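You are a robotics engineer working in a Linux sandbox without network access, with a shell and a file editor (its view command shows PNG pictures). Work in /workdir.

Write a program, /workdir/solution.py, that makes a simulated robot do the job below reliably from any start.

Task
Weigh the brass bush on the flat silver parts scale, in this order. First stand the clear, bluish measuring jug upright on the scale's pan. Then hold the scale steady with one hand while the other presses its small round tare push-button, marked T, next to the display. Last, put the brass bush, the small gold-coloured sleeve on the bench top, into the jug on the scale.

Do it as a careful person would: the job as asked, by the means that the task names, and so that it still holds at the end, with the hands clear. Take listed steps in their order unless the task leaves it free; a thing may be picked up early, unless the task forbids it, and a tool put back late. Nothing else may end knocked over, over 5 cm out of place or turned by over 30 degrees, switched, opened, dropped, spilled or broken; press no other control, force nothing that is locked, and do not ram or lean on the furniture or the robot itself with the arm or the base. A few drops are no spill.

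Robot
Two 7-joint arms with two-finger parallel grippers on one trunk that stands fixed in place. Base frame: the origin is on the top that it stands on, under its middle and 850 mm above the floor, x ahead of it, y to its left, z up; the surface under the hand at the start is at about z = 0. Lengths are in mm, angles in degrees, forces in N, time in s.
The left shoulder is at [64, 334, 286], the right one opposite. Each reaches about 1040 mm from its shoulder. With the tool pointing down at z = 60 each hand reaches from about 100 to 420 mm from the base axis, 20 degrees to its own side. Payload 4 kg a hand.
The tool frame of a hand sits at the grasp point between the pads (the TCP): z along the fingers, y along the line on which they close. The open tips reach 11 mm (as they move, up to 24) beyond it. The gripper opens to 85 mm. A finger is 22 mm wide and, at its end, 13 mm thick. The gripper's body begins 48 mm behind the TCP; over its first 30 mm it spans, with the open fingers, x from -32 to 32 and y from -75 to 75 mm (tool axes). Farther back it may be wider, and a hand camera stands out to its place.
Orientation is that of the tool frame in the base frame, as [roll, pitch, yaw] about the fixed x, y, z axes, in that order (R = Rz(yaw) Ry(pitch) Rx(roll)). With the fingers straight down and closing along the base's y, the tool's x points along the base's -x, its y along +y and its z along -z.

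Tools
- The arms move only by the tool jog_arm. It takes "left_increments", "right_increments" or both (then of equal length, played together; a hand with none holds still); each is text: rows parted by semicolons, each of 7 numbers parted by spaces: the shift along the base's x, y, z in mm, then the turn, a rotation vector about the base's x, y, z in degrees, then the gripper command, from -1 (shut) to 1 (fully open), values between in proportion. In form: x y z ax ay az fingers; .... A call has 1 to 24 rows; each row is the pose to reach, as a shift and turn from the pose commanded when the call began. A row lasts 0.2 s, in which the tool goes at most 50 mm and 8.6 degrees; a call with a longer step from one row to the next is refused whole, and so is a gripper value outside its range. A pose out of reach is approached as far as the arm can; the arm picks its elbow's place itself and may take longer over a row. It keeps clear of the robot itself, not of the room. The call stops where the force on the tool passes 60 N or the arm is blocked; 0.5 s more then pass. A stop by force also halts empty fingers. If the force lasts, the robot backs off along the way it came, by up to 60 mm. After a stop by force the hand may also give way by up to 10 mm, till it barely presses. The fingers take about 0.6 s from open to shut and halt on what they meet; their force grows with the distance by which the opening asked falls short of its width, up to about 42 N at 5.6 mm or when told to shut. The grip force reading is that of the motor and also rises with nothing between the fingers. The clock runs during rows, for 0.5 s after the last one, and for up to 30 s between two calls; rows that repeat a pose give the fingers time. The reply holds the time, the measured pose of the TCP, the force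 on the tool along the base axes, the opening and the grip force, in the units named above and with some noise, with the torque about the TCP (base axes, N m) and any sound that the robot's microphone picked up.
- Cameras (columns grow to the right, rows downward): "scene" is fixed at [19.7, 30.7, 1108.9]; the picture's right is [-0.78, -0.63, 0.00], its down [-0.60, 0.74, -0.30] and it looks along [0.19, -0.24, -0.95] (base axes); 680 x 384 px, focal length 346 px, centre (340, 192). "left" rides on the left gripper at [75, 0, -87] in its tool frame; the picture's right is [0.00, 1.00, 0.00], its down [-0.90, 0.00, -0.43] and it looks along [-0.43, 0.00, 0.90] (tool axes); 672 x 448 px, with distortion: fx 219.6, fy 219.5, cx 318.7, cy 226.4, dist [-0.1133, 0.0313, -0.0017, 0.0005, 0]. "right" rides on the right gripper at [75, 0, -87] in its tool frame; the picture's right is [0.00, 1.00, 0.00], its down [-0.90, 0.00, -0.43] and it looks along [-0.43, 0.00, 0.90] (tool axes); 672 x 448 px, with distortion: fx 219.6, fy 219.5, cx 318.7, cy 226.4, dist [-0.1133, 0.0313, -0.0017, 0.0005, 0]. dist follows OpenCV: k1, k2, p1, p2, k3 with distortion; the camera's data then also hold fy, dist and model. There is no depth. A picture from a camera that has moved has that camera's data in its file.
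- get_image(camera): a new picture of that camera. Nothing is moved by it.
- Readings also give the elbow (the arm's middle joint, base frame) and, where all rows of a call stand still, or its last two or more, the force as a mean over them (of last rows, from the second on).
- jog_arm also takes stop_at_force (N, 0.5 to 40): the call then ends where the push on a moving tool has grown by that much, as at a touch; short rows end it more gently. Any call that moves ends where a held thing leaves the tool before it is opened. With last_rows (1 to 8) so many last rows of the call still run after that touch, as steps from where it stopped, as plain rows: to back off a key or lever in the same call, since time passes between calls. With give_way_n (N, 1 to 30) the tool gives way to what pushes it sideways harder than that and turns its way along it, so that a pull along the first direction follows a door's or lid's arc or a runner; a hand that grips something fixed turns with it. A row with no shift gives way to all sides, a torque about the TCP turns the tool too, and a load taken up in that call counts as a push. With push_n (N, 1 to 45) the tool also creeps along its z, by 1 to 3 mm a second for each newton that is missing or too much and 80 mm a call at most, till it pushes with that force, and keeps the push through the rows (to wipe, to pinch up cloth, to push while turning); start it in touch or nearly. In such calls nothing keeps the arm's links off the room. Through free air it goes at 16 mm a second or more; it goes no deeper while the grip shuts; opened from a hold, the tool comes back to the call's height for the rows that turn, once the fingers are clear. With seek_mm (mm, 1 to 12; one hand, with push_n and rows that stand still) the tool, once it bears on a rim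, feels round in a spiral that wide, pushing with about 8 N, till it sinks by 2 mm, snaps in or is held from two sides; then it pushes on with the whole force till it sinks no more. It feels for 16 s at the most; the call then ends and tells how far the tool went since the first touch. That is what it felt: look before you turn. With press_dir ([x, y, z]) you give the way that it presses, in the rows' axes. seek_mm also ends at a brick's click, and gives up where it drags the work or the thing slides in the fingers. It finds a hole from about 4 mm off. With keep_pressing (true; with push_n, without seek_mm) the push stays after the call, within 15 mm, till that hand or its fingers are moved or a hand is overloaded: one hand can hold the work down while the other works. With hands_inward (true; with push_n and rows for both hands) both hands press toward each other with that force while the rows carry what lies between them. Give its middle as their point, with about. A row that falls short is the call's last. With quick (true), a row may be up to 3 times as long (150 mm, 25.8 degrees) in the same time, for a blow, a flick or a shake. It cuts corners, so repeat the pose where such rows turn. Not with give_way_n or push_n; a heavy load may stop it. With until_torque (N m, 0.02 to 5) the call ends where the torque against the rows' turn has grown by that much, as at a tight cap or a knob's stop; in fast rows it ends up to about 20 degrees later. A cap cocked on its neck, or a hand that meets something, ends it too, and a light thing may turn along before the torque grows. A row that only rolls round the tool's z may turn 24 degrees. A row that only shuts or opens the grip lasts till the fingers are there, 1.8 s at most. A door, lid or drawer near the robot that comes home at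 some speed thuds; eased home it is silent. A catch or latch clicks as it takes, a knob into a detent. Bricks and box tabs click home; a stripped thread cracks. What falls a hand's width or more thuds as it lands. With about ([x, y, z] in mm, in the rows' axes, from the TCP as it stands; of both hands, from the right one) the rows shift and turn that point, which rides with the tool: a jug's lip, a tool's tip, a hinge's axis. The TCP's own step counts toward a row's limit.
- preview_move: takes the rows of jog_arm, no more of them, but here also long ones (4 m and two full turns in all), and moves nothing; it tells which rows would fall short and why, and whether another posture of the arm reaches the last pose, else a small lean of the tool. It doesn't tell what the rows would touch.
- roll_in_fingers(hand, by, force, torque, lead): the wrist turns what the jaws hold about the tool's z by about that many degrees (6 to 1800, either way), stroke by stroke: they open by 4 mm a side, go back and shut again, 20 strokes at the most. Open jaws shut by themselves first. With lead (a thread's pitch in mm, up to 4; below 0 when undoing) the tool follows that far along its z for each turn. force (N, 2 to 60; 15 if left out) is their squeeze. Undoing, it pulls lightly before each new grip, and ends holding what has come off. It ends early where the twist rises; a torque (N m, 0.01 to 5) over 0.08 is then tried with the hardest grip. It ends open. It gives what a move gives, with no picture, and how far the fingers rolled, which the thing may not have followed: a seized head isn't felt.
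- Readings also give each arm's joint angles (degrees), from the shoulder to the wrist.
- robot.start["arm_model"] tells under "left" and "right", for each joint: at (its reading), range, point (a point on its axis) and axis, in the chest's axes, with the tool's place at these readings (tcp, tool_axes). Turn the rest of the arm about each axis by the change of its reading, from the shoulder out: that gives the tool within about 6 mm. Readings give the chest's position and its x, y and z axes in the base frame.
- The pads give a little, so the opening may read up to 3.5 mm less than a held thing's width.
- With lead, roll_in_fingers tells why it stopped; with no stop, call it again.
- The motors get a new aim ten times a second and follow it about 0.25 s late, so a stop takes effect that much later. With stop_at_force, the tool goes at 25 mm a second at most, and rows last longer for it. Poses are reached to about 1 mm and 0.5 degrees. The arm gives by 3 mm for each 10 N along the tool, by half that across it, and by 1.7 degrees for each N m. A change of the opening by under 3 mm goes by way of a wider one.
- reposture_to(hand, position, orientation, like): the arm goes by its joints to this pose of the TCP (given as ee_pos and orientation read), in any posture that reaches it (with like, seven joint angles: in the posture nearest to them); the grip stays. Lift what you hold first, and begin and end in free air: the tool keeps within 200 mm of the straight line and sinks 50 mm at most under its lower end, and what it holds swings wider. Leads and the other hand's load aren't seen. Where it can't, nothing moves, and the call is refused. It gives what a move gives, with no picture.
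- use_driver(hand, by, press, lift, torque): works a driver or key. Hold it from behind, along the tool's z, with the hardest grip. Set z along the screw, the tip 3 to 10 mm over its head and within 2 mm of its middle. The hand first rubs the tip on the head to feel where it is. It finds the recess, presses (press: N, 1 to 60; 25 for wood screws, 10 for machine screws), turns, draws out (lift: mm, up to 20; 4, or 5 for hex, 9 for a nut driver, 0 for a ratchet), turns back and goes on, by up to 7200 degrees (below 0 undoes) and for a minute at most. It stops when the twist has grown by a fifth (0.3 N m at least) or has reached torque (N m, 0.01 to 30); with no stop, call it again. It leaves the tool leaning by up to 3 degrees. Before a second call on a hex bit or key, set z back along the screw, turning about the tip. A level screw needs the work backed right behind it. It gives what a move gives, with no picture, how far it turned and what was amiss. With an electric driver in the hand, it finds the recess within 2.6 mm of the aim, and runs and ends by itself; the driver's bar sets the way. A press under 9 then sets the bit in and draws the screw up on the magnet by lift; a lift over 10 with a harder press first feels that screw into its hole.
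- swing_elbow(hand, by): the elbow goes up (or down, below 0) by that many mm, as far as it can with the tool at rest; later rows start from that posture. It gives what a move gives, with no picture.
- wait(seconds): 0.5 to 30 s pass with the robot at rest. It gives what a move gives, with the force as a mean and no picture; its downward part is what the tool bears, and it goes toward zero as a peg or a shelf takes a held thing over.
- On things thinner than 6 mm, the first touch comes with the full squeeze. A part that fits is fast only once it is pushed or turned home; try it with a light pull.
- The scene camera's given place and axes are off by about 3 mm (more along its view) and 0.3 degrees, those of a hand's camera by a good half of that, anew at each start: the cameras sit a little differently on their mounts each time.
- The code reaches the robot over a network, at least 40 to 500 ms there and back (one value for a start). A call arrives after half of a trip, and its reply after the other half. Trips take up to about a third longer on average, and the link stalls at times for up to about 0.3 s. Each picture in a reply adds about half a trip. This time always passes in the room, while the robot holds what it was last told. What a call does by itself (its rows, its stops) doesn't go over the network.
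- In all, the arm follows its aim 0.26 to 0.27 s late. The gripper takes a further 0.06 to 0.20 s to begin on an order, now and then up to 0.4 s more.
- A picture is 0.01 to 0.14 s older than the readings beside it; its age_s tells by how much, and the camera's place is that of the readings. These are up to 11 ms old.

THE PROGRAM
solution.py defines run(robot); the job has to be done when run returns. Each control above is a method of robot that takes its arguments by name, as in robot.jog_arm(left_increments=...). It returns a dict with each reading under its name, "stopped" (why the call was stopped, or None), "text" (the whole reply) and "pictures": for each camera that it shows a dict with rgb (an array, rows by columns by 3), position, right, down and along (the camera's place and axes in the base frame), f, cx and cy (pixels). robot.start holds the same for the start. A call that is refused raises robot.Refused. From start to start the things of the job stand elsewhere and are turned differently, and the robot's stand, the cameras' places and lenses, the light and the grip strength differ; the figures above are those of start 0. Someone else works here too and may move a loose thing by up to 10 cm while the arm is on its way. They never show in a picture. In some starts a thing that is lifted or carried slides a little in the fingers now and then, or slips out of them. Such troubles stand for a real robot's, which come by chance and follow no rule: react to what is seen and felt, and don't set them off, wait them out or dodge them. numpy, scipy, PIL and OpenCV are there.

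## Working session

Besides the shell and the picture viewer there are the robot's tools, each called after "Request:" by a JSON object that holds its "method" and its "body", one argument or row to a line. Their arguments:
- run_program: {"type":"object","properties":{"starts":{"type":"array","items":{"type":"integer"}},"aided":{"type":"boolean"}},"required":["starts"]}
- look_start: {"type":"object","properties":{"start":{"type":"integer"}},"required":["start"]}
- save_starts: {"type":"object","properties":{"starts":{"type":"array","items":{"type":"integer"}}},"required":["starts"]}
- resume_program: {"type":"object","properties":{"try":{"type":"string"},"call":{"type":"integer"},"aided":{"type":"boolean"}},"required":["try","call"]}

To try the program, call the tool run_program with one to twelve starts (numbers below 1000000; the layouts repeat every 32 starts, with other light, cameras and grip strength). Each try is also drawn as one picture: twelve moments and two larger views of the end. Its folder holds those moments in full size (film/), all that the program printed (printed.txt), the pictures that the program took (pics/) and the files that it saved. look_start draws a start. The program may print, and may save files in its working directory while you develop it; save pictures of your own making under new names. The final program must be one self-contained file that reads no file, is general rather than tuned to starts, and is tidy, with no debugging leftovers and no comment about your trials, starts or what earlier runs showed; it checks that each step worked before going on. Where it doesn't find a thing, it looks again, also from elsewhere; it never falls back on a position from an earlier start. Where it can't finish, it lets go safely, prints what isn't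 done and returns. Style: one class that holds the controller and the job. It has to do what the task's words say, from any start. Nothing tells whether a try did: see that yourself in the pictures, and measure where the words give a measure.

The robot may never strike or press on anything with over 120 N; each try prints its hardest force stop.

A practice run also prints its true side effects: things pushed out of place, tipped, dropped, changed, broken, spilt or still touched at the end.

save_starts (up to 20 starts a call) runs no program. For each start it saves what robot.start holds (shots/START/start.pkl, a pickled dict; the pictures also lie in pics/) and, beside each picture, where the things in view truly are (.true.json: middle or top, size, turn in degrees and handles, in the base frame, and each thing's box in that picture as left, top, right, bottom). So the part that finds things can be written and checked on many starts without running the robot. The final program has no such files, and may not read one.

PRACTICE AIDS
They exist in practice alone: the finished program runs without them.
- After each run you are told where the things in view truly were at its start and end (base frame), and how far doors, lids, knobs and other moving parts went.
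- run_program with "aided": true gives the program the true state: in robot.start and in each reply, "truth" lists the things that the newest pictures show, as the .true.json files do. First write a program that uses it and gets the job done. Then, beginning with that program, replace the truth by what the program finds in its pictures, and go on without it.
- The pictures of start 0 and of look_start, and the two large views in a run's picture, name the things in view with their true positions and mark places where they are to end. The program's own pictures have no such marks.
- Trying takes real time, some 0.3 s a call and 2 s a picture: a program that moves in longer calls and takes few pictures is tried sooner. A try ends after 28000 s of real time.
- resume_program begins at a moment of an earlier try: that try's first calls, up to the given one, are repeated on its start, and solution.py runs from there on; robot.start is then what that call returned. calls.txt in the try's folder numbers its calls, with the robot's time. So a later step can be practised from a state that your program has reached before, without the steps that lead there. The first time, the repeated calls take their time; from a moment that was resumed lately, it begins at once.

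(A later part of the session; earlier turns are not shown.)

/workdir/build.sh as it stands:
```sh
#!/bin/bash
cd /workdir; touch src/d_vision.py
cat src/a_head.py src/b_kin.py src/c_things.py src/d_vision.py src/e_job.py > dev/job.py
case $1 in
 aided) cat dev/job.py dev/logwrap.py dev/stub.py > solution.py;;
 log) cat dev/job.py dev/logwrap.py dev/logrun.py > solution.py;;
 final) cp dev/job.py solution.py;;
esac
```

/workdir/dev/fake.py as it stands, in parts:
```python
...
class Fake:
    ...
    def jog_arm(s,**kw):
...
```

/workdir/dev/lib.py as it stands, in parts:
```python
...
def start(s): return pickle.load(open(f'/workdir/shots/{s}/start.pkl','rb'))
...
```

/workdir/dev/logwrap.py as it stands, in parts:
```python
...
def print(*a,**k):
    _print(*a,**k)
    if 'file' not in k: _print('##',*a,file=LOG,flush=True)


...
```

```bash
cd /workdir; ls runs/075_start7170; awk '/^### 8[6-9] |^### 9[0-3] /{p=1} /^### 94 /{p=0} p' runs/075_start7170/replies.txt | grep -v "^left_\|chest\|joint\|elbow" | cut -c1-420; echo ------; for s in 7169 4098; do grep -A14 "release_in_jug'" runs/075_start$s/replies.txt | grep "###\|right_gripper_w\|right_ee\|right_contact\|heard" | cut -c1-200; done
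```

```text
calls.txt
film
film.png
pics
printed.txt
replies.txt
solution.py
### 86 reposture_to ['follow', 'carry', 'put_bush_in_jug', 'do_next_step'] {'hand': (1, 'right'), 'position': [261.30074131424334, -554.0751038876565, 221.00000000000045], 'orientation': [179.99999999999997, 1.2722218725854067e-14, 69.00000000000001], 'like': [-48.311934389467055, 5.394878579502948, -2.1758586699015333e-14, 118.2500109170287, -7.434108426327456e-15, 56.35511050346832, 117.31193438946707]}
t: 165.7
right_ee_pos: [261.3, -553.8, 220.9]
right_orientation: [-179.9, 0.1, 68.9]
right_contact_force: [0.3, 0.3, -0.9]
right_wrist_torque: [0.02, -0.01, 0.0]
right_gripper_width: 29.3
right_grip_force: 20.8
### 87 get_image ['look', 'spot', 'spot_from', 'confirm'] {'camera': (1, 'right')}
taken
### 88 jog_arm ['jog', 'shift', 'put_bush_in_jug', 'do_next_step'] {'right_increments': (1, '3.853 -0.827 -7.900 0.061 -0.128 3.100 -1.000')}
t: 167.6
right_ee_pos: [265.1, -554.5, 212.7]
right_orientation: [179.9, -0.1, 71.9]
right_contact_force: [-0.2, -0.1, -0.2]
right_wrist_torque: [0.02, 0.02, -0.02]
right_gripper_width: 29.3
right_grip_force: 21.0
### 89 jog_arm ['jog', 'shift', 'put_bush_in_jug', 'do_next_step'] {'right_increments': (21, '0.053 -0.127 -103.700 -0.064 0.126 0.100 -1.000'), 'stop_at_force': 3}
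t: 172.5
right_ee_pos: [265.3, -555.0, 109.2]
right_orientation: [179.9, -0.1, 71.9]
right_contact_force: [-1.0, 0.0, -1.0]
right_wrist_torque: [0.0, 0.01, 0.01]
right_gripper_width: 29.3
right_grip_force: 21.4
### 90 jog_arm ['jog', 'set_opening', 'release_in_jug', 'put_bush_in_jug'] {'right_increments': (1, '0.000 0.000 0.000 0.000 0.000 0.000 -0.216')}
t: 173.6
right_ee_pos: [265.6, -555.3, 108.4]
right_orientation: [179.7, -0.1, 72.3]
right_contact_force: [0.2, -0.7, -0.2]
right_mean force: [-0.4, 0.53, 1.08]
right_wrist_torque: [-0.03, 0.02, 0.0]
right_gripper_width: 38.3
right_grip_force: 0.0
stops so far: 1, the hardest at 60 N
stopped in row 1 (right hand): the force on the tool passed its limit at 60 N (the readings are from after the stop); the commanded pose is now the measured one
### 91 jog_arm ['jog', 'set_opening', 'release_in_jug', 'put_bush_in_jug'] {'right_increments': (1, '0.000 0.000 0.000 0.000 0.000 0.000 -0.765')}
t: 174.8
right_ee_pos: [265.6, -555.1, 109.0]
right_orientation: [179.7, -0.1, 72.4]
right_contact_force: [-0.2, 0.0, -1.0]
right_mean force: [0.14, 0.0, 0.04]
right_wrist_torque: [0.02, 0.02, 0.01]
right_gripper_width: 10.1
right_grip_force: 0.1
stops so far: 1, the hardest at 60 N
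### 92 jog_arm ['jog', 'retreat', 'release_in_jug', 'put_bush_in_jug'] {'right_increments': (8, '0.000 0.000 112.000 0.000 0.000 0.000 -0.765')}
t: 177.1
right_ee_pos: [264.7, -554.4, 221.3]
right_orientation: [179.7, -0.1, 72.4]
right_contact_force: [-0.6, 0.1, 0.3]
right_wrist_torque: [-0.03, -0.02, -0.01]
right_gripper_width: 10.1
right_grip_force: 0.1
stops so far: 1, the hardest at 60 N
### 93 get_image ['look', 'spot', 'do_next_step', 'attempt'] {'camera': (1, 'scene')}
taken
------
### 89 jog_arm ['jog', 'set_opening', 'release_in_jug', 'put_bush_in_jug'] {'right_increments': (1, '0.000 0.000 0.000 0.000 0.000 0.000 -0.191')}
right_ee_pos: [221.7, -615.2, 110.4]
right_contact_force: [-0.1, 0.5, 0.2]
### 90 jog_arm ['jog', 'set_opening', 'release_in_jug', 'put_bush_in_jug'] {'right_increments': (1, '0.000 0.000 0.000 0.000 0.000 0.000 -0.765')}
right_ee_pos: [221.7, -615.2, 110.4]
right_contact_force: [-0.1, -0.2, -0.2]
### 91 jog_arm ['jog', 'retreat', 'release_in_jug', 'put_bush_in_jug'] {'right_increments': (8, '0.000 0.000 112.320 0.000 0.000 0.000 -0.765')}
right_ee_pos: [222.5, -615.1, 223.4]
right_contact_force: [-0.2, -1.1, -0.2]
right_gripper_width: 8.5
### 86 jog_arm ['jog', 'set_opening', 'release_in_jug', 'put_bush_in_jug'] {'right_increments': (1, '0.000 0.000 0.000 0.000 0.000 0.000 -0.193')}
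right_ee_pos: [265.1, -551.8, 110.1]
right_contact_force: [0.2, -0.9, -0.5]
### 87 jog_arm ['jog', 'set_opening', 'release_in_jug', 'put_bush_in_jug'] {'right_increments': (1, '0.000 0.000 0.000 0.000 0.000 0.000 -0.765')}
right_ee_pos: [265.1, -551.8, 110.1]
right_contact_force: [-0.1, -1.0, -0.1]
### 88 jog_arm ['jog', 'retreat', 'release_in_jug', 'put_bush_in_jug'] {'right_increments': (8, '0.000 0.000 112.190 0.000 0.000 0.000 -0.765')}
right_ee_pos: [265.1, -551.7, 222.7]
right_contact_force: [-0.1, 0.1, 0.0]
right_gripper_width: 10.1
```

```bash
cd /workdir; ls dev; ls runs/075_start7170/pics | tail -24
```

```text
a.png
b.png
bushonly.py
c1.log
c1.pkl
c2.log
c2.pkl
clut.py
cmp5.py
col.py
data.py
disp.py
disp2.py
e1.log
e1.pkl
e2.log
e2.pkl
ev.py
ev2.py
ev2_bush.pkl
ev2_jug.pkl
ev2_scale.pkl
ev3.py
ev4.py
ev5.py
ev_bush.pkl
ev_jug.pkl
ev_scale.pkl
exp2.py
exp3.py
exp4.py
exp5.py
exp6.py
exp7.py
exp_base.py
fake.py
fake2.py
fake3.py
fake4.py
final_a.py
final_b.py
final_c.py
final_d.py
final_e.py
final_f.py
final_g.py
frames.pkl
inject.py
inject2.py
inject3.py
inject4.py
j1.pkl
j1_old.pkl
j2.pkl
j2_old.pkl
jl.py
job.py
jugonly.py
k.py
lb1.py
lb2.py
lb3.py
lb4.py
lg.sh
lib.py
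logrun.py
logwrap.py
o1
o2
o4.txt
probe.py
probe2.py
rep.py
rep2.py
rep3.py
sheet0.png
sheet1.png
sheet2.png
sheet3.png
short.py
slips.py
stub.py
summ.py
t1.py
t10.py
t11.py
t12.py
t13.py
t14.py
t15.py
t16.py
t17.py
t18.py
t19.py
t2.py
t20.py
t21.py
t22.py
t23.py
t3.py
t4.py
t5.py
t6.py
t7.py
t8.py
t9.py
trunk.py
trunk2.py
vl.py
watch.py
watch2.py
077_left.json
077_left.png
078_scene.json
078_scene.png
079_left.json
079_left.png
080_right.json
080_right.png
090_right.json
090_right.png
093_right.json
093_right.png
095_right.json
095_right.png
097_right.json
097_right.png
107_right.json
107_right.png
114_scene.json
114_scene.png
115_left.json
115_left.png
116_right.json
116_right.png
```

```bash
cd /workdir; cat > dev/exp8.py <<'EOF'
def run(robot):
    def op(w):
        t=last[0]['t']
        r=robot.jog_arm(right_increments='0 0 0 0 0 0 %.3f'%(2*w/85-1)); last[0]=r
        print('ask',w,'got',r['right_gripper_width'],'dt %.1f'%(r['t']-t),r['right_ee_pos'],r['right_contact_force'],(r['stopped'] or '')[:70],r.get('heard'))
    last=[robot.start]
    print(robot.start['right_gripper_width'],robot.start['right_ee_pos'])
    for w in ASK: op(w)
EOF
(echo "ASK=[33.3,25,33.3,25,35,25,36,25,37,25,38,25,39,25,40,25,41]"; cat dev/exp8.py) > solution.py; for s in 7169 4098; do grep -A18 "release_in_jug'" runs/075_start$s/replies.txt | grep "###\|^t:\|right_gripper_w" | cut -c1-160; done
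```

```text
### 89 jog_arm ['jog', 'set_opening', 'release_in_jug', 'put_bush_in_jug'] {'right_increments': (1, '0.000 0.000 0.000 0.000 0.000 0.000 -0.191')}
t: 200.9
right_gripper_width: 33.9
### 90 jog_arm ['jog', 'set_opening', 'release_in_jug', 'put_bush_in_jug'] {'right_increments': (1, '0.000 0.000 0.000 0.000 0.000 0.000 -0.765')}
t: 202.3
right_gripper_width: 8.5
### 91 jog_arm ['jog', 'retreat', 'release_in_jug', 'put_bush_in_jug'] {'right_increments': (8, '0.000 0.000 112.320 0.000 0.000 0.000 -0.765')}
t: 204.8
right_gripper_width: 8.5
### 86 jog_arm ['jog', 'set_opening', 'release_in_jug', 'put_bush_in_jug'] {'right_increments': (1, '0.000 0.000 0.000 0.000 0.000 0.000 -0.193')}
t: 162.0
right_gripper_width: 34.1
### 87 jog_arm ['jog', 'set_opening', 'release_in_jug', 'put_bush_in_jug'] {'right_increments': (1, '0.000 0.000 0.000 0.000 0.000 0.000 -0.765')}
t: 163.2
right_gripper_width: 9.9
### 88 jog_arm ['jog', 'retreat', 'release_in_jug', 'put_bush_in_jug'] {'right_increments': (8, '0.000 0.000 112.190 0.000 0.000 0.000 -0.765')}
t: 165.5
right_gripper_width: 10.1
```

Request:
{"method": "resume_program", "body": {
  "try": "075_start7170",
  "call": 89
}}

```text
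start 7170: the program ran to its end; ended at 191 s after 17 calls; force stops 0; side effects: jug is still touched; picture: runs/076_start7170/film.png
truly, at the start (base frame, mm): measuring jug middle [203.0, -180.0, 73.0], turned 150.0 degrees; parts scale pan top [263.0, -551.0, 18.0], turned 133.0 degrees; parts scale middle [276.0, -539.0, 9.0], turned 133.0 degrees; parts scale tare button middle [301.0, -440.0, 19.0], slid to -0.0 (shut 0.0, open 2.0); brass bush middle [45.0, -637.0, 16.0], turned -132.0 degrees; jug top [216.0, -187.0, 4.0], turned 150.0 degrees
truly, at the end (base frame, mm): measuring jug middle [248.0, -547.0, 91.0], turned 161.0 degrees; parts scale pan top [263.0, -551.0, 18.0], turned 133.0 degrees; parts scale middle [276.0, -539.0, 9.0], turned 133.0 degrees; parts scale tare button middle [301.0, -440.0, 19.0], slid to -0.0 (shut 0.0, open 2.0); brass bush middle [266.0, -554.0, 38.0], turned -25.0 degrees; jug top [262.0, -552.0, 22.0], turned 161.0 degrees; inspection card middle [-80.0, -600.0, 1.0], turned 90.0 degrees; orange blank middle [20.0, -860.0, 69.0], turned -150.0 degrees
truly, parts that move: parts scale tare button slides from 0 (shut) to 2 (open) mm: -0 at the start, -0 to 1.4 on the way, -0 at the end
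29.5 [265.2, -554.6, 108.5]
ask 33.3 got 33.4 dt 1.6 [265.1, -554.6, 108.6] [0.0, -0.1, 0.4]  None
ask 25 got 25.3 dt 1.0 [265.1, -554.6, 108.5] [0.3, 1.0, 0.2]  None
ask 33.3 got 33.3 dt 1.1 [265.2, -554.6, 108.5] [-0.1, 0.4, 0.5]  None
ask 25 got 25.2 dt 1.0 [265.2, -554.7, 109.6] [0.1, 0.7, -0.2]  None
ask 35 got 35.6 dt 1.3 [265.2, -554.6, 109.6] [0.1, -0.1, 0.1]  None
ask 25 got 25.2 dt 1.0 [265.2, -554.7, 109.6] [0.3, 0.3, 0.1]  None
ask 36 got 36.0 dt 1.1 [265.2, -554.7, 109.6] [-0.2, 0.1, 0.2]  None
ask 25 got 25.0 dt 1.1 [265.1, -554.7, 109.6] [-0.1, -0.2, 0.7]  None
ask 37 got 37.3 dt 1.0 [265.2, -554.7, 109.5] [0.4, -0.5, 0.4]  None
ask 25 got 25.1 dt 1.1 [265.2, -554.6, 109.5] [0.1, 0.1, 0.1]  None
ask 38 got 37.9 dt 1.3 [265.2, -554.6, 109.5] [-0.8, -0.2, -0.2]  None
ask 25 got 24.9 dt 1.0 [265.2, -554.6, 109.4] [0.5, -0.3, 0.4]  None
ask 39 got 38.8 dt 1.1 [265.3, -554.7, 109.4] [0.4, -0.5, 0.2]  None
ask 25 got 24.7 dt 1.0 [265.2, -554.6, 109.4] [0.6, 0.0, -0.5]  None
ask 40 got 39.0 dt 1.1 [265.3, -554.7, 109.4] [-0.1, 0.1, 0.5]  None
ask 25 got 24.8 dt 1.3 [265.3, -554.7, 109.3] [-0.1, -0.3, -0.6]  None
ask 41 got 39.9 dt 1.0 [265.2, -554.7, 109.3] [0.3, -1.1, -0.6]  None
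```

```bash
cd /workdir; cat > dev/reldt.py <<'EOF'
import glob,sys
for d in sorted(sum((glob.glob('runs/%s_*'%r) for r in sys.argv[1:]),[])):
    L=[l.split() for l in open(d+'/calls.txt')]
    k=max(i for i,l in enumerate(L) if l[3]=='jog_arm')
    t=[float(l[1]) for l in L]
    print(d[5:],[round(t[i]-t[i-1],1) for i in range(k-3,k+1)],'first open - second: %.1f'%(2*t[k-2]-t[k-3]-t[k-1]))
EOF
python3 dev/reldt.py 073 074 075; sed -n 1,60p dev/exp7.py
```

```text
073_start7168 [5.0, 1.5, 1.2, 2.5] first open - second: 0.3
073_start7173 [4.8, 1.0, 1.1, 2.3] first open - second: -0.1
073_start7174 [5.1, 1.9, 1.5, 2.5] first open - second: 0.4
073_start7175 [4.9, 1.1, 1.5, 2.3] first open - second: -0.4
073_start7176 [5.0, 1.5, 1.4, 2.5] first open - second: 0.1
073_start7177 [5.0, 1.2, 1.3, 2.3] first open - second: -0.1
073_start7178 [4.9, 1.3, 1.1, 2.2] first open - second: 0.2
073_start7179 [4.9, 1.3, 1.1, 2.3] first open - second: 0.2
073_start7180 [4.9, 1.5, 1.1, 2.4] first open - second: 0.4
073_start7181 [4.8, 1.1, 1.2, 2.2] first open - second: -0.1
073_start7183 [5.0, 1.1, 1.2, 2.3] first open - second: -0.1
073_start7184 [4.9, 1.2, 1.3, 2.2] first open - second: -0.1
074_start7169 [5.0, 1.3, 1.5, 2.4] first open - second: -0.2
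074_start7170 [4.8, 1.1, 1.0, 2.3] first open - second: 0.1
074_start7171 [4.9, 1.0, 1.0, 2.3] first open - second: 0.0
074_start7172 [4.8, 1.2, 1.2, 2.2] first open - second: 0.0
074_start7182 [4.9, 1.0, 1.1, 2.3] first open - second: -0.1
074_start7188 [5.7, 1.8, 1.3, 2.3] first open - second: 0.5
074_start7189 [5.0, 1.3, 1.4, 2.4] first open - second: -0.1
074_start7191 [4.9, 1.1, 1.1, 2.3] first open - second: -0.0
074_start7192 [4.8, 1.0, 1.2, 2.1] first open - second: -0.2
074_start7196 [4.8, 1.0, 1.0, 2.2] first open - second: 0.0
074_start7198 [5.0, 2.1, 1.2, 2.4] first open - second: 0.9
074_start7199 [4.9, 1.1, 1.3, 2.4] first open - second: -0.2
075_start4098 [4.8, 1.2, 1.2, 2.3] first open - second: 0.0
075_start7169 [5.0, 1.8, 1.4, 2.5] first open - second: 0.4
075_start7170 [4.9, 1.1, 1.2, 2.3] first open - second: -0.1

def run(robot):
    r=LogRobot(robot); w=Logged(r)
    h=min(HANDS,key=lambda h:w.pose(h)[2]); w.opening[h]=48.0
    def rep(tag):
        t=r.T['measuring jug']; s=w.state
        print(tag,'t',s['t'],[round(v) for v in s[h+'_ee_pos']],'w',w.width(h),'Fz',s[h+'_contact_force'],'M',s[h+'_wrist_torque'],'| jug',[round(v) for v in t['centre']],t['yaw'],t['tilt'],str(s['stopped'])[:50],s.get('heard') or '')
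    r.get_image(camera=h)
    p=w.pose(h); p[:3]+=DEEPER*pose_axes(p)[:,2]
    w.shift(h,p,speed=25,stop_at_force=5); rep('down')
    w.set_opening(h,0.0); rep('shut'); r.get_image(camera=h)
    w.rise(h,LIFT); rep('up'); r.get_image(camera=h)
    for k in range(STEPS):
        p=w.pose(h)+STEP
        w.state=r.reposture_to(hand=h,position=p[:3].tolist(),orientation=Rotation.from_matrix(pose_axes(p)).as_euler('xyz',degrees=True).tolist(),like=nudge_arm(h,p,w.joints(h)).tolist())
        r.get_image(camera=h); rep('go')
        if w.width(h)<1.5: break
    w.wait(1.5); r.get_image(camera=h); rep('end')
```

```bash
cd /workdir; grep "^### \(7[5-9]\|8[0-3]\) " runs/075_start7170/replies.txt | cut -c1-150; cat > dev/exp9.py <<'EOF'
import numpy as np
def run(robot):
    last=[robot.start]
    def op(w):
        t=last[0]['t']
        r=robot.jog_arm(right_increments='0 0 0 0 0 0 %.3f'%(2*w/85-1)); last[0]=r
        if r['stopped']: print('STOP',w,r['stopped'][:60])
        return r['right_gripper_width'],round(r['t']-t,1)
    out={}
    for rep in range(12):
        for extra in (2,3,4,5,6,7,9):
            w,_=op(0)
            got,dt=op(w+extra)
            out.setdefault(('held',extra),[]).append((dt,w,round(got-w-extra,1)))
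    for rep in range(8):
        for extra in (1,2,3,4,5,6):
            op(70); w,_=op(45)
            got,dt=op(w+extra)
            out.setdefault(('empty',extra),[]).append((dt,w,round(got-w-extra,1)))
    for k,v in out.items(): print(k,sorted(x[0] for x in v),'w %.1f'%np.mean([x[1] for x in v]),[x[2] for x in v])
EOF
cp dev/exp9.py solution.py
```

```text
### 75 get_image ['look', 'spot', 'spot_from', 'confirm'] {'camera': (1, 'right')}
### 76 jog_arm ['jog', 'shift', 'pick_up', 'take_bush'] {'right_increments': (5, '5.900 3.000 -21.600 -0.000 0.000 -0.100 0.459'), 'stop_at_force': 5}
### 77 get_image ['look', 'spot', 'spot_from', 'confirm'] {'camera': (1, 'right')}
### 78 jog_arm ['jog', 'shift', 'pick_up', 'take_bush'] {'right_increments': (8, '-0.600 -0.600 -37.700 -0.137 -0.037 -0.200 0.459'), 'stop_at_force':
### 79 get_image ['look', 'spot', 'pick_up', 'take_bush'] {'camera': (1, 'right')}
### 80 jog_arm ['jog', 'set_opening', 'pick_up', 'take_bush'] {'right_increments': (1, '0.000 0.000 0.000 0.000 0.000 0.000 -1.000')}
### 81 jog_arm ['jog', 'shift', 'take_bush', 'put_bush_in_jug'] {'right_increments': (1, '-1.000 -0.200 10.000 0.000 0.000 0.000 -1.000')}
### 82 jog_arm ['jog', 'shift', 'take_bush', 'put_bush_in_jug'] {'right_increments': (3, '-0.500 0.300 34.700 -0.086 0.051 0.100 -1.000')}
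### 83 reposture_to ['follow', 'carry', 'put_bush_in_jug', 'do_next_step'] {'hand': (1, 'right'), 'position': [56.10804848181305, -633.4221820202249, 
```

Request:
{"method": "resume_program", "body": {
  "try": "075_start7170",
  "call": 80
}}

```text
start 7170: the program ran to its end; ended at 531 s after 312 calls; force stops 0; side effects: none; picture: runs/077_start7170/film.png
truly, at the start (base frame, mm): measuring jug middle [203.0, -180.0, 73.0], turned 150.0 degrees; parts scale pan top [263.0, -551.0, 18.0], turned 133.0 degrees; parts scale middle [276.0, -539.0, 9.0], turned 133.0 degrees; parts scale tare button middle [301.0, -440.0, 19.0], slid to -0.0 (shut 0.0, open 2.0); brass bush middle [45.0, -637.0, 16.0], turned -132.0 degrees; jug top [216.0, -187.0, 4.0], turned 150.0 degrees
truly, at the end (base frame, mm): measuring jug middle [248.0, -547.0, 91.0], turned 161.0 degrees; parts scale pan top [263.0, -551.0, 18.0], turned 133.0 degrees; parts scale middle [276.0, -539.0, 9.0], turned 133.0 degrees; parts scale tare button middle [301.0, -440.0, 19.0], slid to -0.0 (shut 0.0, open 2.0); brass bush middle [45.0, -639.0, 16.0], turned -129.0 degrees; jug top [262.0, -552.0, 22.0], turned 161.0 degrees; inspection card middle [-80.0, -600.0, 1.0], turned 90.0 degrees; orange blank middle [20.0, -860.0, 69.0], turned -150.0 degrees; fifty millimetre gauge block middle [-190.0, -655.0, 5.0], turned 85.0 degrees; red plug gauge middle [-190.0, -740.0, 64.0], turned 90.0 degrees; green plug gauge middle [-170.0, -840.0, 64.0], turned 90.0 degrees; grey blank middle [-320.0, -820.0, 69.0], turned 90.0 degrees
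truly, parts that move: parts scale tare button slides from 0 (shut) to 2 (open) mm: -0 at the start, -0 to 1.4 on the way, -0 at the end
('held', 2) [1.3, 1.3, 1.3, 1.4, 1.4, 1.4, 1.4, 1.4, 1.4, 1.4, 1.7, 1.8] w 29.6 [0.2, 0.0, 0.2, -0.2, 0.3, -0.3, 0.1, 0.0, 0.1, 0.1, 0.2, -0.2]
('held', 3) [1.3, 1.3, 1.3, 1.4, 1.4, 1.4, 1.4, 1.4, 1.4, 1.4, 1.4, 1.4] w 29.6 [-0.5, -0.5, -0.6, 0.6, 0.7, 0.5, 0.1, -0.6, -0.6, -0.3, 0.6, 0.8]
('held', 4) [1.0, 1.0, 1.1, 1.1, 1.2, 1.2, 1.2, 1.3, 1.3, 1.3, 1.3, 1.5] w 29.6 [0.2, 0.0, 0.0, 0.8, 0.5, -0.0, -0.4, -0.5, 0.0, -0.2, 0.1, 0.0]
('held', 5) [1.1, 1.1, 1.2, 1.2, 1.2, 1.2, 1.3, 1.3, 1.3, 1.3, 1.3, 1.5] w 29.6 [0.6, 0.4, 0.5, 0.6, 0.6, 0.6, -0.2, -0.8, -0.4, 0.5, 0.2, -0.4]
('held', 6) [1.0, 1.1, 1.1, 1.1, 1.1, 1.2, 1.2, 1.3, 1.3, 1.3, 1.6, 1.6] w 29.6 [0.3, 0.3, 0.3, 0.3, -0.3, 0.2, -0.3, 0.0, 0.5, 0.3, -0.2, -0.2]
('held', 7) [1.1, 1.1, 1.1, 1.1, 1.2, 1.2, 1.2, 1.3, 1.3, 1.3, 1.3, 1.6] w 29.7 [-0.7, 0.4, -0.0, 0.5, -0.4, -0.1, -0.4, 0.8, 0.4, -0.7, -0.4, -0.6]
('held', 9) [1.0, 1.0, 1.1, 1.1, 1.1, 1.1, 1.1, 1.1, 1.2, 1.3, 1.6, 1.6] w 29.7 [-0.7, 0.9, -0.5, 0.4, 0.3, 0.5, 0.2, 0.6, 0.5, 0.5, 0.3, 0.7]
('empty', 1) [1.4, 1.4, 1.4, 1.4, 1.4, 1.4, 1.4, 1.6] w 44.9 [-0.1, 0.1, -0.2, 0.4, 0.0, -0.2, -0.3, 0.0]
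('empty', 2) [1.4, 1.4, 1.4, 1.4, 1.4, 1.4, 1.5, 1.7] w 44.8 [-0.1, -0.1, -0.3, 0.3, -0.2, 0.0, 0.4, -0.2]
('empty', 3) [1.3, 1.3, 1.4, 1.4, 1.4, 1.4, 1.4, 1.4] w 44.9 [0.2, -0.4, 0.5, -0.4, 0.2, 0.1, 0.1, -0.1]
('empty', 4) [0.9, 1.0, 1.0, 1.0, 1.1, 1.1, 1.1, 1.4] w 44.9 [0.1, 0.2, 0.1, 0.3, 0.1, 0.4, 0.4, -0.2]
('empty', 5) [1.0, 1.0, 1.1, 1.1, 1.1, 1.1, 1.1, 1.1] w 44.9 [0.2, 0.0, -0.5, 0.0, -0.2, -0.3, -0.3, 0.1]
('empty', 6) [1.0, 1.0, 1.0, 1.1, 1.1, 1.1, 1.1, 1.2] w 44.9 [-0.3, 0.1, 0.0, 0.2, -0.1, 0.2, 0.3, -0.1]
```

```bash
cd /workdir; cat > dev/exp10.py <<'EOF'
import numpy as np
def run(robot):
    last=[robot.start]; home=np.array(robot.start['right_ee_pos']); rng=np.random.default_rng(1)
    def op(w,d=(0,0,0)):
        t=last[0]['t']
        r=robot.jog_arm(right_increments='%.2f %.2f %.2f 0 0 0 %.3f'%(*d,2*w/85-1)); last[0]=r
        return r['right_gripper_width'],round(r['t']-t,1),bool(r['stopped'])
    print('first',op(35))
    out={}
    for rep in range(45):
        for name,a,b in (('direct 35',29.6,35.0),('detour 33.6',31.0,33.6)):
            op(20)
            op(a,home+np.r_[rng.normal(0,0.8,2),0]-last[0]['right_ee_pos'])
            out.setdefault(name,[]).append(op(b))
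    for k,v in out.items(): print(k,'stops',sum(x[2] for x in v),'of',len(v),[x for x in v if x[2]],'median dt',np.median([x[1] for x in v]))
EOF
cp dev/exp10.py solution.py
```

```text
(no output)
```

Request:
{"method": "resume_program", "body": {
  "try": "075_start7170",
  "call": 89
}}

```text
start 7170: the program ran to its end; ended at 500 s after 271 calls; force stops 0; side effects: none; picture: runs/078_start7170/film.png
truly, at the start (base frame, mm): measuring jug middle [203.0, -180.0, 73.0], turned 150.0 degrees; parts scale pan top [263.0, -551.0, 18.0], turned 133.0 degrees; parts scale middle [276.0, -539.0, 9.0], turned 133.0 degrees; parts scale tare button middle [301.0, -440.0, 19.0], slid to -0.0 (shut 0.0, open 2.0); brass bush middle [45.0, -637.0, 16.0], turned -132.0 degrees; jug top [216.0, -187.0, 4.0], turned 150.0 degrees
truly, at the end (base frame, mm): measuring jug middle [248.0, -547.0, 91.0], turned 161.0 degrees; parts scale middle [276.0, -539.0, 9.0], turned 133.0 degrees; parts scale tare button middle [301.0, -440.0, 19.0], slid to -0.0 (shut 0.0, open 2.0); brass bush middle [265.0, -554.0, 38.0], turned -26.0 degrees; inspection card middle [-80.0, -600.0, 1.0], turned 90.0 degrees; orange blank middle [20.0, -860.0, 69.0], turned -150.0 degrees
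truly, parts that move: parts scale tare button slides from 0 (shut) to 2 (open) mm: -0 at the start, -0 to -0 on the way, -0 at the end
first (35.4, 1.3, False)
direct 35 stops 0 of 45 [] median dt 1.1
detour 33.6 stops 0 of 45 [] median dt 1.4
```

```bash
cd /workdir; cat > dev/exp11.py <<'EOF'
import numpy as np, time
def run(robot):
    rng=np.random.default_rng()
    home=np.array([265.3,-555.0,109.0]); d=home+np.r_[rng.normal(0,0.5,2),0]-robot.start['right_ee_pos']
    r=robot.jog_arm(right_increments='%.2f %.2f %.2f 0 0 0 -1'%tuple(d)); t=r['t']
    r=robot.jog_arm(right_increments='0 0 0 0 0 0 %.3f'%(2*ASK/85-1))
    print('ask',ASK,r['right_gripper_width'],'dt %.1f'%(r['t']-t),r['right_ee_pos'],(r['stopped'] or '')[:80])
EOF
(echo "ASK=33.1"; cat dev/exp11.py) > solution.py
```

```text
(no output)
```

Request:
{"method": "resume_program", "body": {
  "try": "075_start7170",
  "call": 89
}}

```text
start 7170: the program ran to its end; ended at 174 s after 2 calls; force stops 0; side effects: none; picture: runs/079_start7170/film.png
truly, at the start (base frame, mm): measuring jug middle [203.0, -180.0, 73.0], turned 150.0 degrees; parts scale pan top [263.0, -551.0, 18.0], turned 133.0 degrees; parts scale middle [276.0, -539.0, 9.0], turned 133.0 degrees; parts scale tare button middle [301.0, -440.0, 19.0], slid to -0.0 (shut 0.0, open 2.0); brass bush middle [45.0, -637.0, 16.0], turned -132.0 degrees; jug top [216.0, -187.0, 4.0], turned 150.0 degrees
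truly, at the end (base frame, mm): measuring jug middle [248.0, -548.0, 91.0], turned 160.0 degrees; parts scale middle [276.0, -539.0, 9.0], turned 133.0 degrees; parts scale tare button middle [301.0, -440.0, 19.0], slid to -0.0 (shut 0.0, open 2.0); brass bush middle [266.0, -558.0, 38.0], turned -25.0 degrees; inspection card middle [-80.0, -600.0, 1.0], turned 90.0 degrees; orange blank middle [20.0, -860.0, 69.0], turned -150.0 degrees
truly, parts that move: parts scale tare button slides from 0 (shut) to 2 (open) mm: -0 at the start, -0 to -0 on the way, -0 at the end
ask 33.1 32.9 dt 1.2 [264.5, -556.1, 109.6]
```

Request:
{"method": "resume_program", "body": {
  "try": "075_start7170",
  "call": 89
}}

```text
start 7170: the program ran to its end; ended at 174 s after 2 calls; force stops 0; side effects: none; picture: runs/080_start7170/film.png
truly, at the start (base frame, mm): measuring jug middle [203.0, -180.0, 73.0], turned 150.0 degrees; parts scale pan top [263.0, -551.0, 18.0], turned 133.0 degrees; parts scale middle [276.0, -539.0, 9.0], turned 133.0 degrees; parts scale tare button middle [301.0, -440.0, 19.0], slid to -0.0 (shut 0.0, open 2.0); brass bush middle [45.0, -637.0, 16.0], turned -132.0 degrees; jug top [216.0, -187.0, 4.0], turned 150.0 degrees
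truly, at the end (base frame, mm): measuring jug middle [249.0, -548.0, 91.0], turned 160.0 degrees; parts scale middle [276.0, -539.0, 9.0], turned 133.0 degrees; parts scale tare button middle [301.0, -440.0, 19.0], slid to -0.0 (shut 0.0, open 2.0); brass bush middle [267.0, -557.0, 38.0], turned -26.0 degrees; inspection card middle [-80.0, -600.0, 1.0], turned 90.0 degrees; orange blank middle [20.0, -860.0, 69.0], turned -150.0 degrees
truly, parts that move: parts scale tare button slides from 0 (shut) to 2 (open) mm: -0 at the start, -0 to -0 on the way, -0 at the end
ask 33.1 32.9 dt 1.2 [265.4, -555.7, 109.2]
```

Request:
{"method": "resume_program", "body": {
  "try": "075_start7170",
  "call": 89
}}

```text
start 7170: the program ran to its end; ended at 174 s after 2 calls; force stops 0; side effects: none; picture: runs/081_start7170/film.png
truly, at the start (base frame, mm): measuring jug middle [203.0, -180.0, 73.0], turned 150.0 degrees; parts scale pan top [263.0, -551.0, 18.0], turned 133.0 degrees; parts scale middle [276.0, -539.0, 9.0], turned 133.0 degrees; parts scale tare button middle [301.0, -440.0, 19.0], slid to -0.0 (shut 0.0, open 2.0); brass bush middle [45.0, -637.0, 16.0], turned -132.0 degrees; jug top [216.0, -187.0, 4.0], turned 150.0 degrees
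truly, at the end (base frame, mm): measuring jug middle [249.0, -548.0, 91.0], turned 161.0 degrees; parts scale middle [276.0, -539.0, 9.0], turned 133.0 degrees; parts scale tare button middle [301.0, -440.0, 19.0], slid to -0.0 (shut 0.0, open 2.0); brass bush middle [266.0, -555.0, 38.0], turned -25.0 degrees; inspection card middle [-80.0, -600.0, 1.0], turned 90.0 degrees; orange blank middle [20.0, -860.0, 69.0], turned -150.0 degrees
truly, parts that move: parts scale tare button slides from 0 (shut) to 2 (open) mm: -0 at the start, -0 to -0 on the way, -0 at the end
ask 33.1 32.9 dt 1.0 [265.4, -555.7, 109.5]
```

Request:
{"method": "resume_program", "body": {
  "try": "075_start7170",
  "call": 89
}}

```text
start 7170: the program ran to its end; ended at 174 s after 2 calls; force stops 0; side effects: none; picture: runs/082_start7170/film.png
truly, at the start (base frame, mm): measuring jug middle [203.0, -180.0, 73.0], turned 150.0 degrees; parts scale pan top [263.0, -551.0, 18.0], turned 133.0 degrees; parts scale middle [276.0, -539.0, 9.0], turned 133.0 degrees; parts scale tare button middle [301.0, -440.0, 19.0], slid to -0.0 (shut 0.0, open 2.0); brass bush middle [45.0, -637.0, 16.0], turned -132.0 degrees; jug top [216.0, -187.0, 4.0], turned 150.0 degrees
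truly, at the end (base frame, mm): measuring jug middle [250.0, -548.0, 91.0], turned 161.0 degrees; parts scale middle [276.0, -539.0, 9.0], turned 133.0 degrees; parts scale tare button middle [301.0, -440.0, 19.0], slid to -0.0 (shut 0.0, open 2.0); brass bush middle [267.0, -555.0, 38.0], turned -25.0 degrees; inspection card middle [-80.0, -600.0, 1.0], turned 90.0 degrees; orange blank middle [20.0, -860.0, 69.0], turned -150.0 degrees
truly, parts that move: parts scale tare button slides from 0 (shut) to 2 (open) mm: -0 at the start, -0 to -0 on the way, -0 at the end
ask 33.1 33.2 dt 1.2 [267.0, -555.7, 109.6]
```

Request:
{"method": "resume_program", "body": {
  "try": "075_start7170",
  "call": 89
}}

```text
start 7170: the program ran to its end; ended at 174 s after 2 calls; force stops 0; side effects: none; picture: runs/083_start7170/film.png
truly, at the start (base frame, mm): measuring jug middle [203.0, -180.0, 73.0], turned 150.0 degrees; parts scale pan top [263.0, -551.0, 18.0], turned 133.0 degrees; parts scale middle [276.0, -539.0, 9.0], turned 133.0 degrees; parts scale tare button middle [301.0, -440.0, 19.0], slid to -0.0 (shut 0.0, open 2.0); brass bush middle [45.0, -637.0, 16.0], turned -132.0 degrees; jug top [216.0, -187.0, 4.0], turned 150.0 degrees
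truly, at the end (base frame, mm): measuring jug middle [249.0, -548.0, 91.0], turned 160.0 degrees; parts scale middle [276.0, -539.0, 9.0], turned 133.0 degrees; parts scale tare button middle [301.0, -440.0, 19.0], slid to -0.0 (shut 0.0, open 2.0); brass bush middle [267.0, -558.0, 38.0], turned -26.0 degrees; inspection card middle [-80.0, -600.0, 1.0], turned 90.0 degrees; orange blank middle [20.0, -860.0, 69.0], turned -150.0 degrees
truly, parts that move: parts scale tare button slides from 0 (shut) to 2 (open) mm: -0 at the start, -0 to -0 on the way, -0 at the end
ask 33.1 32.9 dt 1.2 [265.4, -555.7, 109.2]
```

Request:
{"method": "resume_program", "body": {
  "try": "075_start7170",
  "call": 89
}}

```text
start 7170: the program ran to its end; ended at 174 s after 2 calls; force stops 0; side effects: none; picture: runs/084_start7170/film.png
truly, at the start (base frame, mm): measuring jug middle [203.0, -180.0, 73.0], turned 150.0 degrees; parts scale pan top [263.0, -551.0, 18.0], turned 133.0 degrees; parts scale middle [276.0, -539.0, 9.0], turned 133.0 degrees; parts scale tare button middle [301.0, -440.0, 19.0], slid to -0.0 (shut 0.0, open 2.0); brass bush middle [45.0, -637.0, 16.0], turned -132.0 degrees; jug top [216.0, -187.0, 4.0], turned 150.0 degrees
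truly, at the end (base frame, mm): measuring jug middle [249.0, -548.0, 91.0], turned 160.0 degrees; parts scale middle [276.0, -539.0, 9.0], turned 133.0 degrees; parts scale tare button middle [301.0, -440.0, 19.0], slid to -0.0 (shut 0.0, open 2.0); brass bush middle [266.0, -555.0, 38.0], turned -26.0 degrees; inspection card middle [-80.0, -600.0, 1.0], turned 90.0 degrees; orange blank middle [20.0, -860.0, 69.0], turned -150.0 degrees
truly, parts that move: parts scale tare button slides from 0 (shut) to 2 (open) mm: -0 at the start, -0 to -0 on the way, -0 at the end
ask 33.1 32.9 dt 1.2 [265.2, -555.4, 109.3]
```

```bash
cd /workdir; (echo "ASK=32.3"; sed 's/109.0\]/105.5]/' dev/exp11.py) > solution.py; cat solution.py
```

```text
ASK=32.3
import numpy as np, time
def run(robot):
    rng=np.random.default_rng()
    home=np.array([265.3,-555.0,105.5]); d=home+np.r_[rng.normal(0,0.5,2),0]-robot.start['right_ee_pos']
    r=robot.jog_arm(right_increments='%.2f %.2f %.2f 0 0 0 -1'%tuple(d)); t=r['t']
    r=robot.jog_arm(right_increments='0 0 0 0 0 0 %.3f'%(2*ASK/85-1))
    print('ask',ASK,r['right_gripper_width'],'dt %.1f'%(r['t']-t),r['right_ee_pos'],(r['stopped'] or '')[:80])
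```

Request:
{"method": "resume_program", "body": {
  "try": "075_start7170",
  "call": 89
}}

```text
start 7170: the program ran to its end; ended at 174 s after 2 calls; force stops 0; side effects: none; picture: runs/085_start7170/film.png
truly, at the start (base frame, mm): measuring jug middle [203.0, -180.0, 73.0], turned 150.0 degrees; parts scale pan top [263.0, -551.0, 18.0], turned 133.0 degrees; parts scale middle [276.0, -539.0, 9.0], turned 133.0 degrees; parts scale tare button middle [301.0, -440.0, 19.0], slid to -0.0 (shut 0.0, open 2.0); brass bush middle [45.0, -637.0, 16.0], turned -132.0 degrees; jug top [216.0, -187.0, 4.0], turned 150.0 degrees
truly, at the end (base frame, mm): measuring jug middle [250.0, -548.0, 91.0], turned 161.0 degrees; parts scale middle [276.0, -539.0, 9.0], turned 133.0 degrees; parts scale tare button middle [301.0, -440.0, 19.0], slid to -0.0 (shut 0.0, open 2.0); brass bush middle [267.0, -556.0, 38.0], turned -25.0 degrees; inspection card middle [-80.0, -600.0, 1.0], turned 90.0 degrees; orange blank middle [20.0, -860.0, 69.0], turned -150.0 degrees
truly, parts that move: parts scale tare button slides from 0 (shut) to 2 (open) mm: -0 at the start, -0 to -0 on the way, -0 at the end
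ask 32.3 31.7 dt 1.3 [266.6, -556.2, 106.1]
```

Request:
{"method": "resume_program", "body": {
  "try": "075_start7170",
  "call": 89
}}

```text
start 7170: the program ran to its end; ended at 175 s after 2 calls; force stops 0; side effects: none; picture: runs/086_start7170/film.png
truly, at the start (base frame, mm): measuring jug middle [203.0, -180.0, 73.0], turned 150.0 degrees; parts scale pan top [263.0, -551.0, 18.0], turned 133.0 degrees; parts scale middle [276.0, -539.0, 9.0], turned 133.0 degrees; parts scale tare button middle [301.0, -440.0, 19.0], slid to -0.0 (shut 0.0, open 2.0); brass bush middle [45.0, -637.0, 16.0], turned -132.0 degrees; jug top [216.0, -187.0, 4.0], turned 150.0 degrees
truly, at the end (base frame, mm): measuring jug middle [248.0, -548.0, 91.0], turned 160.0 degrees; parts scale middle [276.0, -539.0, 9.0], turned 133.0 degrees; parts scale tare button middle [301.0, -440.0, 19.0], slid to -0.0 (shut 0.0, open 2.0); brass bush middle [264.0, -559.0, 38.0], turned -28.0 degrees; inspection card middle [-80.0, -600.0, 1.0], turned 90.0 degrees; orange blank middle [20.0, -860.0, 69.0], turned -150.0 degrees
truly, parts that move: parts scale tare button slides from 0 (shut) to 2 (open) mm: -0 at the start, -0 to -0 on the way, -0 at the end
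ask 32.3 31.7 dt 1.3 [264.6, -556.0, 106.1]
```

Request:
{"method": "resume_program", "body": {
  "try": "075_start7170",
  "call": 89
}}

```text
start 7170: the program ran to its end; ended at 174 s after 2 calls; force stops 0; side effects: none; picture: runs/087_start7170/film.png
truly, at the start (base frame, mm): measuring jug middle [203.0, -180.0, 73.0], turned 150.0 degrees; parts scale pan top [263.0, -551.0, 18.0], turned 133.0 degrees; parts scale middle [276.0, -539.0, 9.0], turned 133.0 degrees; parts scale tare button middle [301.0, -440.0, 19.0], slid to -0.0 (shut 0.0, open 2.0); brass bush middle [45.0, -637.0, 16.0], turned -132.0 degrees; jug top [216.0, -187.0, 4.0], turned 150.0 degrees
truly, at the end (base frame, mm): measuring jug middle [249.0, -548.0, 91.0], turned 161.0 degrees; parts scale middle [276.0, -539.0, 9.0], turned 133.0 degrees; parts scale tare button middle [301.0, -440.0, 19.0], slid to -0.0 (shut 0.0, open 2.0); brass bush middle [266.0, -554.0, 38.0], turned -25.0 degrees; inspection card middle [-80.0, -600.0, 1.0], turned 90.0 degrees; orange blank middle [20.0, -860.0, 69.0], turned -150.0 degrees
truly, parts that move: parts scale tare button slides from 0 (shut) to 2 (open) mm: -0 at the start, -0 to -0 on the way, -0 at the end
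ask 32.3 31.7 dt 1.4 [265.3, -555.5, 106.1]
```

Request:
{"method": "resume_program", "body": {
  "try": "075_start7170",
  "call": 89
}}

```text
start 7170: the program ran to its end; ended at 175 s after 2 calls; force stops 0; side effects: none; picture: runs/088_start7170/film.png
truly, at the start (base frame, mm): measuring jug middle [203.0, -180.0, 73.0], turned 150.0 degrees; parts scale pan top [263.0, -551.0, 18.0], turned 133.0 degrees; parts scale middle [276.0, -539.0, 9.0], turned 133.0 degrees; parts scale tare button middle [301.0, -440.0, 19.0], slid to -0.0 (shut 0.0, open 2.0); brass bush middle [45.0, -637.0, 16.0], turned -132.0 degrees; jug top [216.0, -187.0, 4.0], turned 150.0 degrees
truly, at the end (base frame, mm): measuring jug middle [249.0, -548.0, 91.0], turned 161.0 degrees; parts scale middle [276.0, -539.0, 9.0], turned 133.0 degrees; parts scale tare button middle [301.0, -440.0, 19.0], slid to -0.0 (shut 0.0, open 2.0); brass bush middle [266.0, -555.0, 38.0], turned -25.0 degrees; inspection card middle [-80.0, -600.0, 1.0], turned 90.0 degrees; orange blank middle [20.0, -860.0, 69.0], turned -150.0 degrees
truly, parts that move: parts scale tare button slides from 0 (shut) to 2 (open) mm: -0 at the start, -0 to -0 on the way, -0 at the end
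ask 32.3 31.7 dt 1.3 [265.2, -554.9, 106.1]
```

Request:
{"method": "resume_program", "body": {
  "try": "075_start7170",
  "call": 89
}}

```text
start 7170: the program ran to its end; ended at 174 s after 2 calls; force stops 0; side effects: none; picture: runs/089_start7170/film.png
truly, at the start (base frame, mm): measuring jug middle [203.0, -180.0, 73.0], turned 150.0 degrees; parts scale pan top [263.0, -551.0, 18.0], turned 133.0 degrees; parts scale middle [276.0, -539.0, 9.0], turned 133.0 degrees; parts scale tare button middle [301.0, -440.0, 19.0], slid to -0.0 (shut 0.0, open 2.0); brass bush middle [45.0, -637.0, 16.0], turned -132.0 degrees; jug top [216.0, -187.0, 4.0], turned 150.0 degrees
truly, at the end (base frame, mm): measuring jug middle [248.0, -547.0, 91.0], turned 161.0 degrees; parts scale middle [276.0, -539.0, 9.0], turned 133.0 degrees; parts scale tare button middle [301.0, -440.0, 19.0], slid to -0.0 (shut 0.0, open 2.0); brass bush middle [265.0, -554.0, 38.0], turned -25.0 degrees; inspection card middle [-80.0, -600.0, 1.0], turned 90.0 degrees; orange blank middle [20.0, -860.0, 69.0], turned -150.0 degrees
truly, parts that move: parts scale tare button slides from 0 (shut) to 2 (open) mm: -0 at the start, -0 to -0 on the way, -0 at the end
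ask 32.3 31.7 dt 1.3 [265.0, -554.6, 106.1]
```

```bash
cd /workdir; for d in runs/067_* runs/068_* runs/069_*; do echo "== $d $(wc -l < $d/solution.py)"; tail -22 $d/solution.py | cut -c1-190; echo "--"; tail -3 $d/printed.txt | cut -c1-250; done 2>/dev/null | tail -60
```

```text
== runs/067_start5144 4
def run(robot):
    s=robot.start
    print('stopped:',s.get('stopped'),'| heard',s.get('heard'))
    for h in ('left','right'): print(h,s.get(h+'_ee_pos'),s.get(h+'_orientation'),s.get(h+'_contact_force'),s.get(h+'_gripper_width'),s.get(h+'_grip_force'))
--
stopped: None | heard None
left [345.4, 461.5, 396.7] [-179.9, 0.0, -109.0] [0.2, 0.4, -0.8] 0.1 28.9
right [206.5, 110.4, 109.4] [-179.8, 0.2, 69.1] [1.1, -0.2, -0.7] 34.0 0.0
== runs/068_start5144 4
def run(robot):
    s=robot.start
    print('stopped:',s.get('stopped'),'| heard',s.get('heard'))
    for h in ('left','right'): print(h,s.get(h+'_ee_pos'),s.get(h+'_orientation'),s.get(h+'_contact_force'),s.get(h+'_gripper_width'),s.get(h+'_grip_force'))
--
stopped: None | heard None
left [345.4, 461.5, 396.7] [-179.9, 0.0, -109.0] [0.2, 0.4, -0.8] 0.0 28.9
right [345.5, -461.9, 396.7] [-179.8, -0.1, -28.4] [0.0, 0.1, -0.6] 10.0 0.2
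== runs/069_start5144 11
def run(robot):
    s=robot.start; h='right'; n=0; durs=[]
    print(s[h+'_ee_pos'],s[h+'_gripper_width'])
    for k in range(120):
        w=s[h+'_gripper_width']; t=s['t']
        s=robot.jog_arm(right_increments='0 0 0 0 0 0 %.3f'%(2*(w+4)/85-1)); durs.append(round(s['t']-t,1))
        if s['stopped']: print(k,'open',durs[-1],s['stopped'],s[h+'_contact_force'],s[h+'_gripper_width'],s[h+'_ee_pos'])
        s=robot.jog_arm(right_increments='0 0 0 0 0 0 -1')
        if s['stopped']: print(k,'shut',s['stopped'],s[h+'_contact_force'],s[h+'_gripper_width'],s[h+'_ee_pos'])
        if s[h+'_gripper_width']<20: print('lost at',k); break
    print(sorted(durs)[::8],s[h+'_ee_pos'])
--
[331.7, 374.3, 30.5] 29.6
[1.3, 1.3, 1.3, 1.4, 1.4, 1.5, 1.5, 1.5, 1.5, 1.6, 1.6, 1.6, 1.8, 1.9, 1.9] [331.7, 374.2, 30.1]
```

```bash
cd /workdir; cat > dev/exp12.py <<'EOF'
import numpy as np
def run(robot):
    h='right'; S=[robot.start]; home=np.array(robot.start[h+'_ee_pos']); out={}
    def go(p,w,n=1):
        d=np.array(p)-S[0][h+'_ee_pos'] if p is not None else np.zeros(3); t=S[0]['t']
        S[0]=r=robot.jog_arm(right_increments=';'.join('%.2f %.2f %.2f 0 0 0 %.3f'%(*(d*(k+1)/n),2*w/85-1) for k in range(n)))
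        if r['stopped']: print('STOP',k,H,w,r['stopped'][:90],r[h+'_gripper_width'],r[h+'_ee_pos'],'dt %.1f'%(r['t']-t))
        return r[h+'_gripper_width'],bool(r['stopped'])
    for k in range(75):
        H=(15,35,56)[k%3]
        w,_=go(home+[0,0,H],0,4)
        out.setdefault(H,[]).append(go(None,w+4)[1])
        go(None,70); go(home,70,5); w,_=go(None,0)
        if not 27<w<32: print('lost at',k,w); break
    print({H:(sum(v),len(v)) for H,v in out.items()})
EOF
cp dev/exp12.py solution.py
```

```text
(no output)
```

Request:
{"method": "resume_program", "body": {
  "try": "075_start7170",
  "call": 80
}}

```text
start 7170: the program ran to its end; ended at 474 s after 225 calls; force stops 0; side effects: none; picture: runs/090_start7170/film.png
truly, at the start (base frame, mm): measuring jug middle [203.0, -180.0, 73.0], turned 150.0 degrees; parts scale pan top [263.0, -551.0, 18.0], turned 133.0 degrees; parts scale middle [276.0, -539.0, 9.0], turned 133.0 degrees; parts scale tare button middle [301.0, -440.0, 19.0], slid to -0.0 (shut 0.0, open 2.0); brass bush middle [45.0, -637.0, 16.0], turned -132.0 degrees; jug top [216.0, -187.0, 4.0], turned 150.0 degrees
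truly, at the end (base frame, mm): measuring jug middle [248.0, -547.0, 91.0], turned 161.0 degrees; parts scale pan top [263.0, -551.0, 18.0], turned 133.0 degrees; parts scale middle [276.0, -539.0, 9.0], turned 133.0 degrees; parts scale tare button middle [301.0, -440.0, 19.0], slid to -0.0 (shut 0.0, open 2.0); brass bush middle [48.0, -673.0, 16.0], turned -129.0 degrees; jug top [262.0, -552.0, 22.0], turned 161.0 degrees; inspection card middle [-80.0, -600.0, 1.0], turned 90.0 degrees; orange blank middle [20.0, -860.0, 69.0], turned -150.0 degrees; fifty millimetre gauge block middle [-190.0, -655.0, 5.0], turned 85.0 degrees; red plug gauge middle [-190.0, -740.0, 64.0], turned 90.0 degrees; green plug gauge middle [-170.0, -840.0, 64.0], turned 90.0 degrees; grey blank middle [-320.0, -820.0, 69.0], turned 90.0 degrees
truly, parts that move: parts scale tare button slides from 0 (shut) to 2 (open) mm: -0 at the start, -0 to -0 on the way, -0 at the end
lost at 44 0.0
{15: (0, 15), 35: (0, 15), 56: (0, 15)}
```

```bash
cd /workdir; ./build.sh final; cmp solution.py dev/final_g.py && cmp solution.py runs/074_start7170/solution.py && echo same; ls runs | grep -c "start82[0-9][0-9]"; cat dev/disp2.py
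```

```text
same
0
"""disp2.py RUNPREFIX start:x,y,yaw ...  -> dev/a.png: display after the tare and at the end"""
from data import *
pre=sys.argv[1]; ims=[]
far=np.array([[0,0,-5000,1.]])
def cropd(path,p,tag):
    pic=loadpic(path); v=make_view(pic,far)
    q=aligned_scale(v,p); sc=fit_controls(v,q[None],2)[0]
    if not alike(q,p,12,6): q=p; sc=-1
    a=np.mgrid[20:-20:-0.5,-40:40:0.5]
    X=on_thing(q,DISPLAY+np.dstack([a[1],a[0],0*a[0]]))
    uv=J.project(v,X).astype(np.float32); rgb=cv2.remap(pic['rgb'],uv,None,cv2.INTER_CUBIC)
    area=np.linalg.norm(uv[0,0]-uv[0,-1])*np.linalg.norm(uv[0,0]-uv[-1,0])
    return max(sc,0)*min(area,3000)**0.5,label(rgb,tag+' '+os.path.basename(path)[:5])
for arg in sys.argv[2:]:
    s,r=arg.split(':'); x,y,yaw=map(float,r.split(',')); p=np.array([x,y,0,yaw])
    d=f'/workdir/runs/{pre}_start{s}'
    calls=[l.split()[-1] for l in open(d+'/calls.txt')]
    pics=sorted(f[:-4] for f in glob.glob(d+'/pics/*.png') if not os.path.basename(f).startswith('000'))
    w=max(i for i,c in enumerate(calls) if c=='wait'); k=calls[:w].count('get_image')
    n=next(i for i in range(k,len(pics)) if pics[i].endswith('scene'))
    ims.append(max((cropd(f,p,s+' tare') for f in pics[k:n+3]),key=lambda c:c[0])[1])
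    film=sorted(glob.glob(d+'/film/*.png'))[-1]
    ends=sorted((cropd(f,p,s+' end') for f in pics[-3:]),key=lambda c:-c[0])
    ims.append(ends[0][1])
    pic=loadpic(d+'/pics/000_scene'); im=np.array(Image.open(film).convert('RGB')); pic['rgb']=cv2.resize(im,pic['rgb'].shape[1::-1])
    v=make_view(pic,far); q=aligned_scale(v,p); a=np.mgrid[20:-20:-0.5,-40:40:0.5]
    X=on_thing(q if alike(q,p,12,6) else p,DISPLAY+np.dstack([a[1],a[0],0*a[0]]))
    ims.append(label(cv2.remap(pic['rgb'],J.project(v,X).astype(np.float32),None,cv2.INTER_CUBIC),s+' film end'))
sheet(ims,9,'/workdir/dev/a.png')
```

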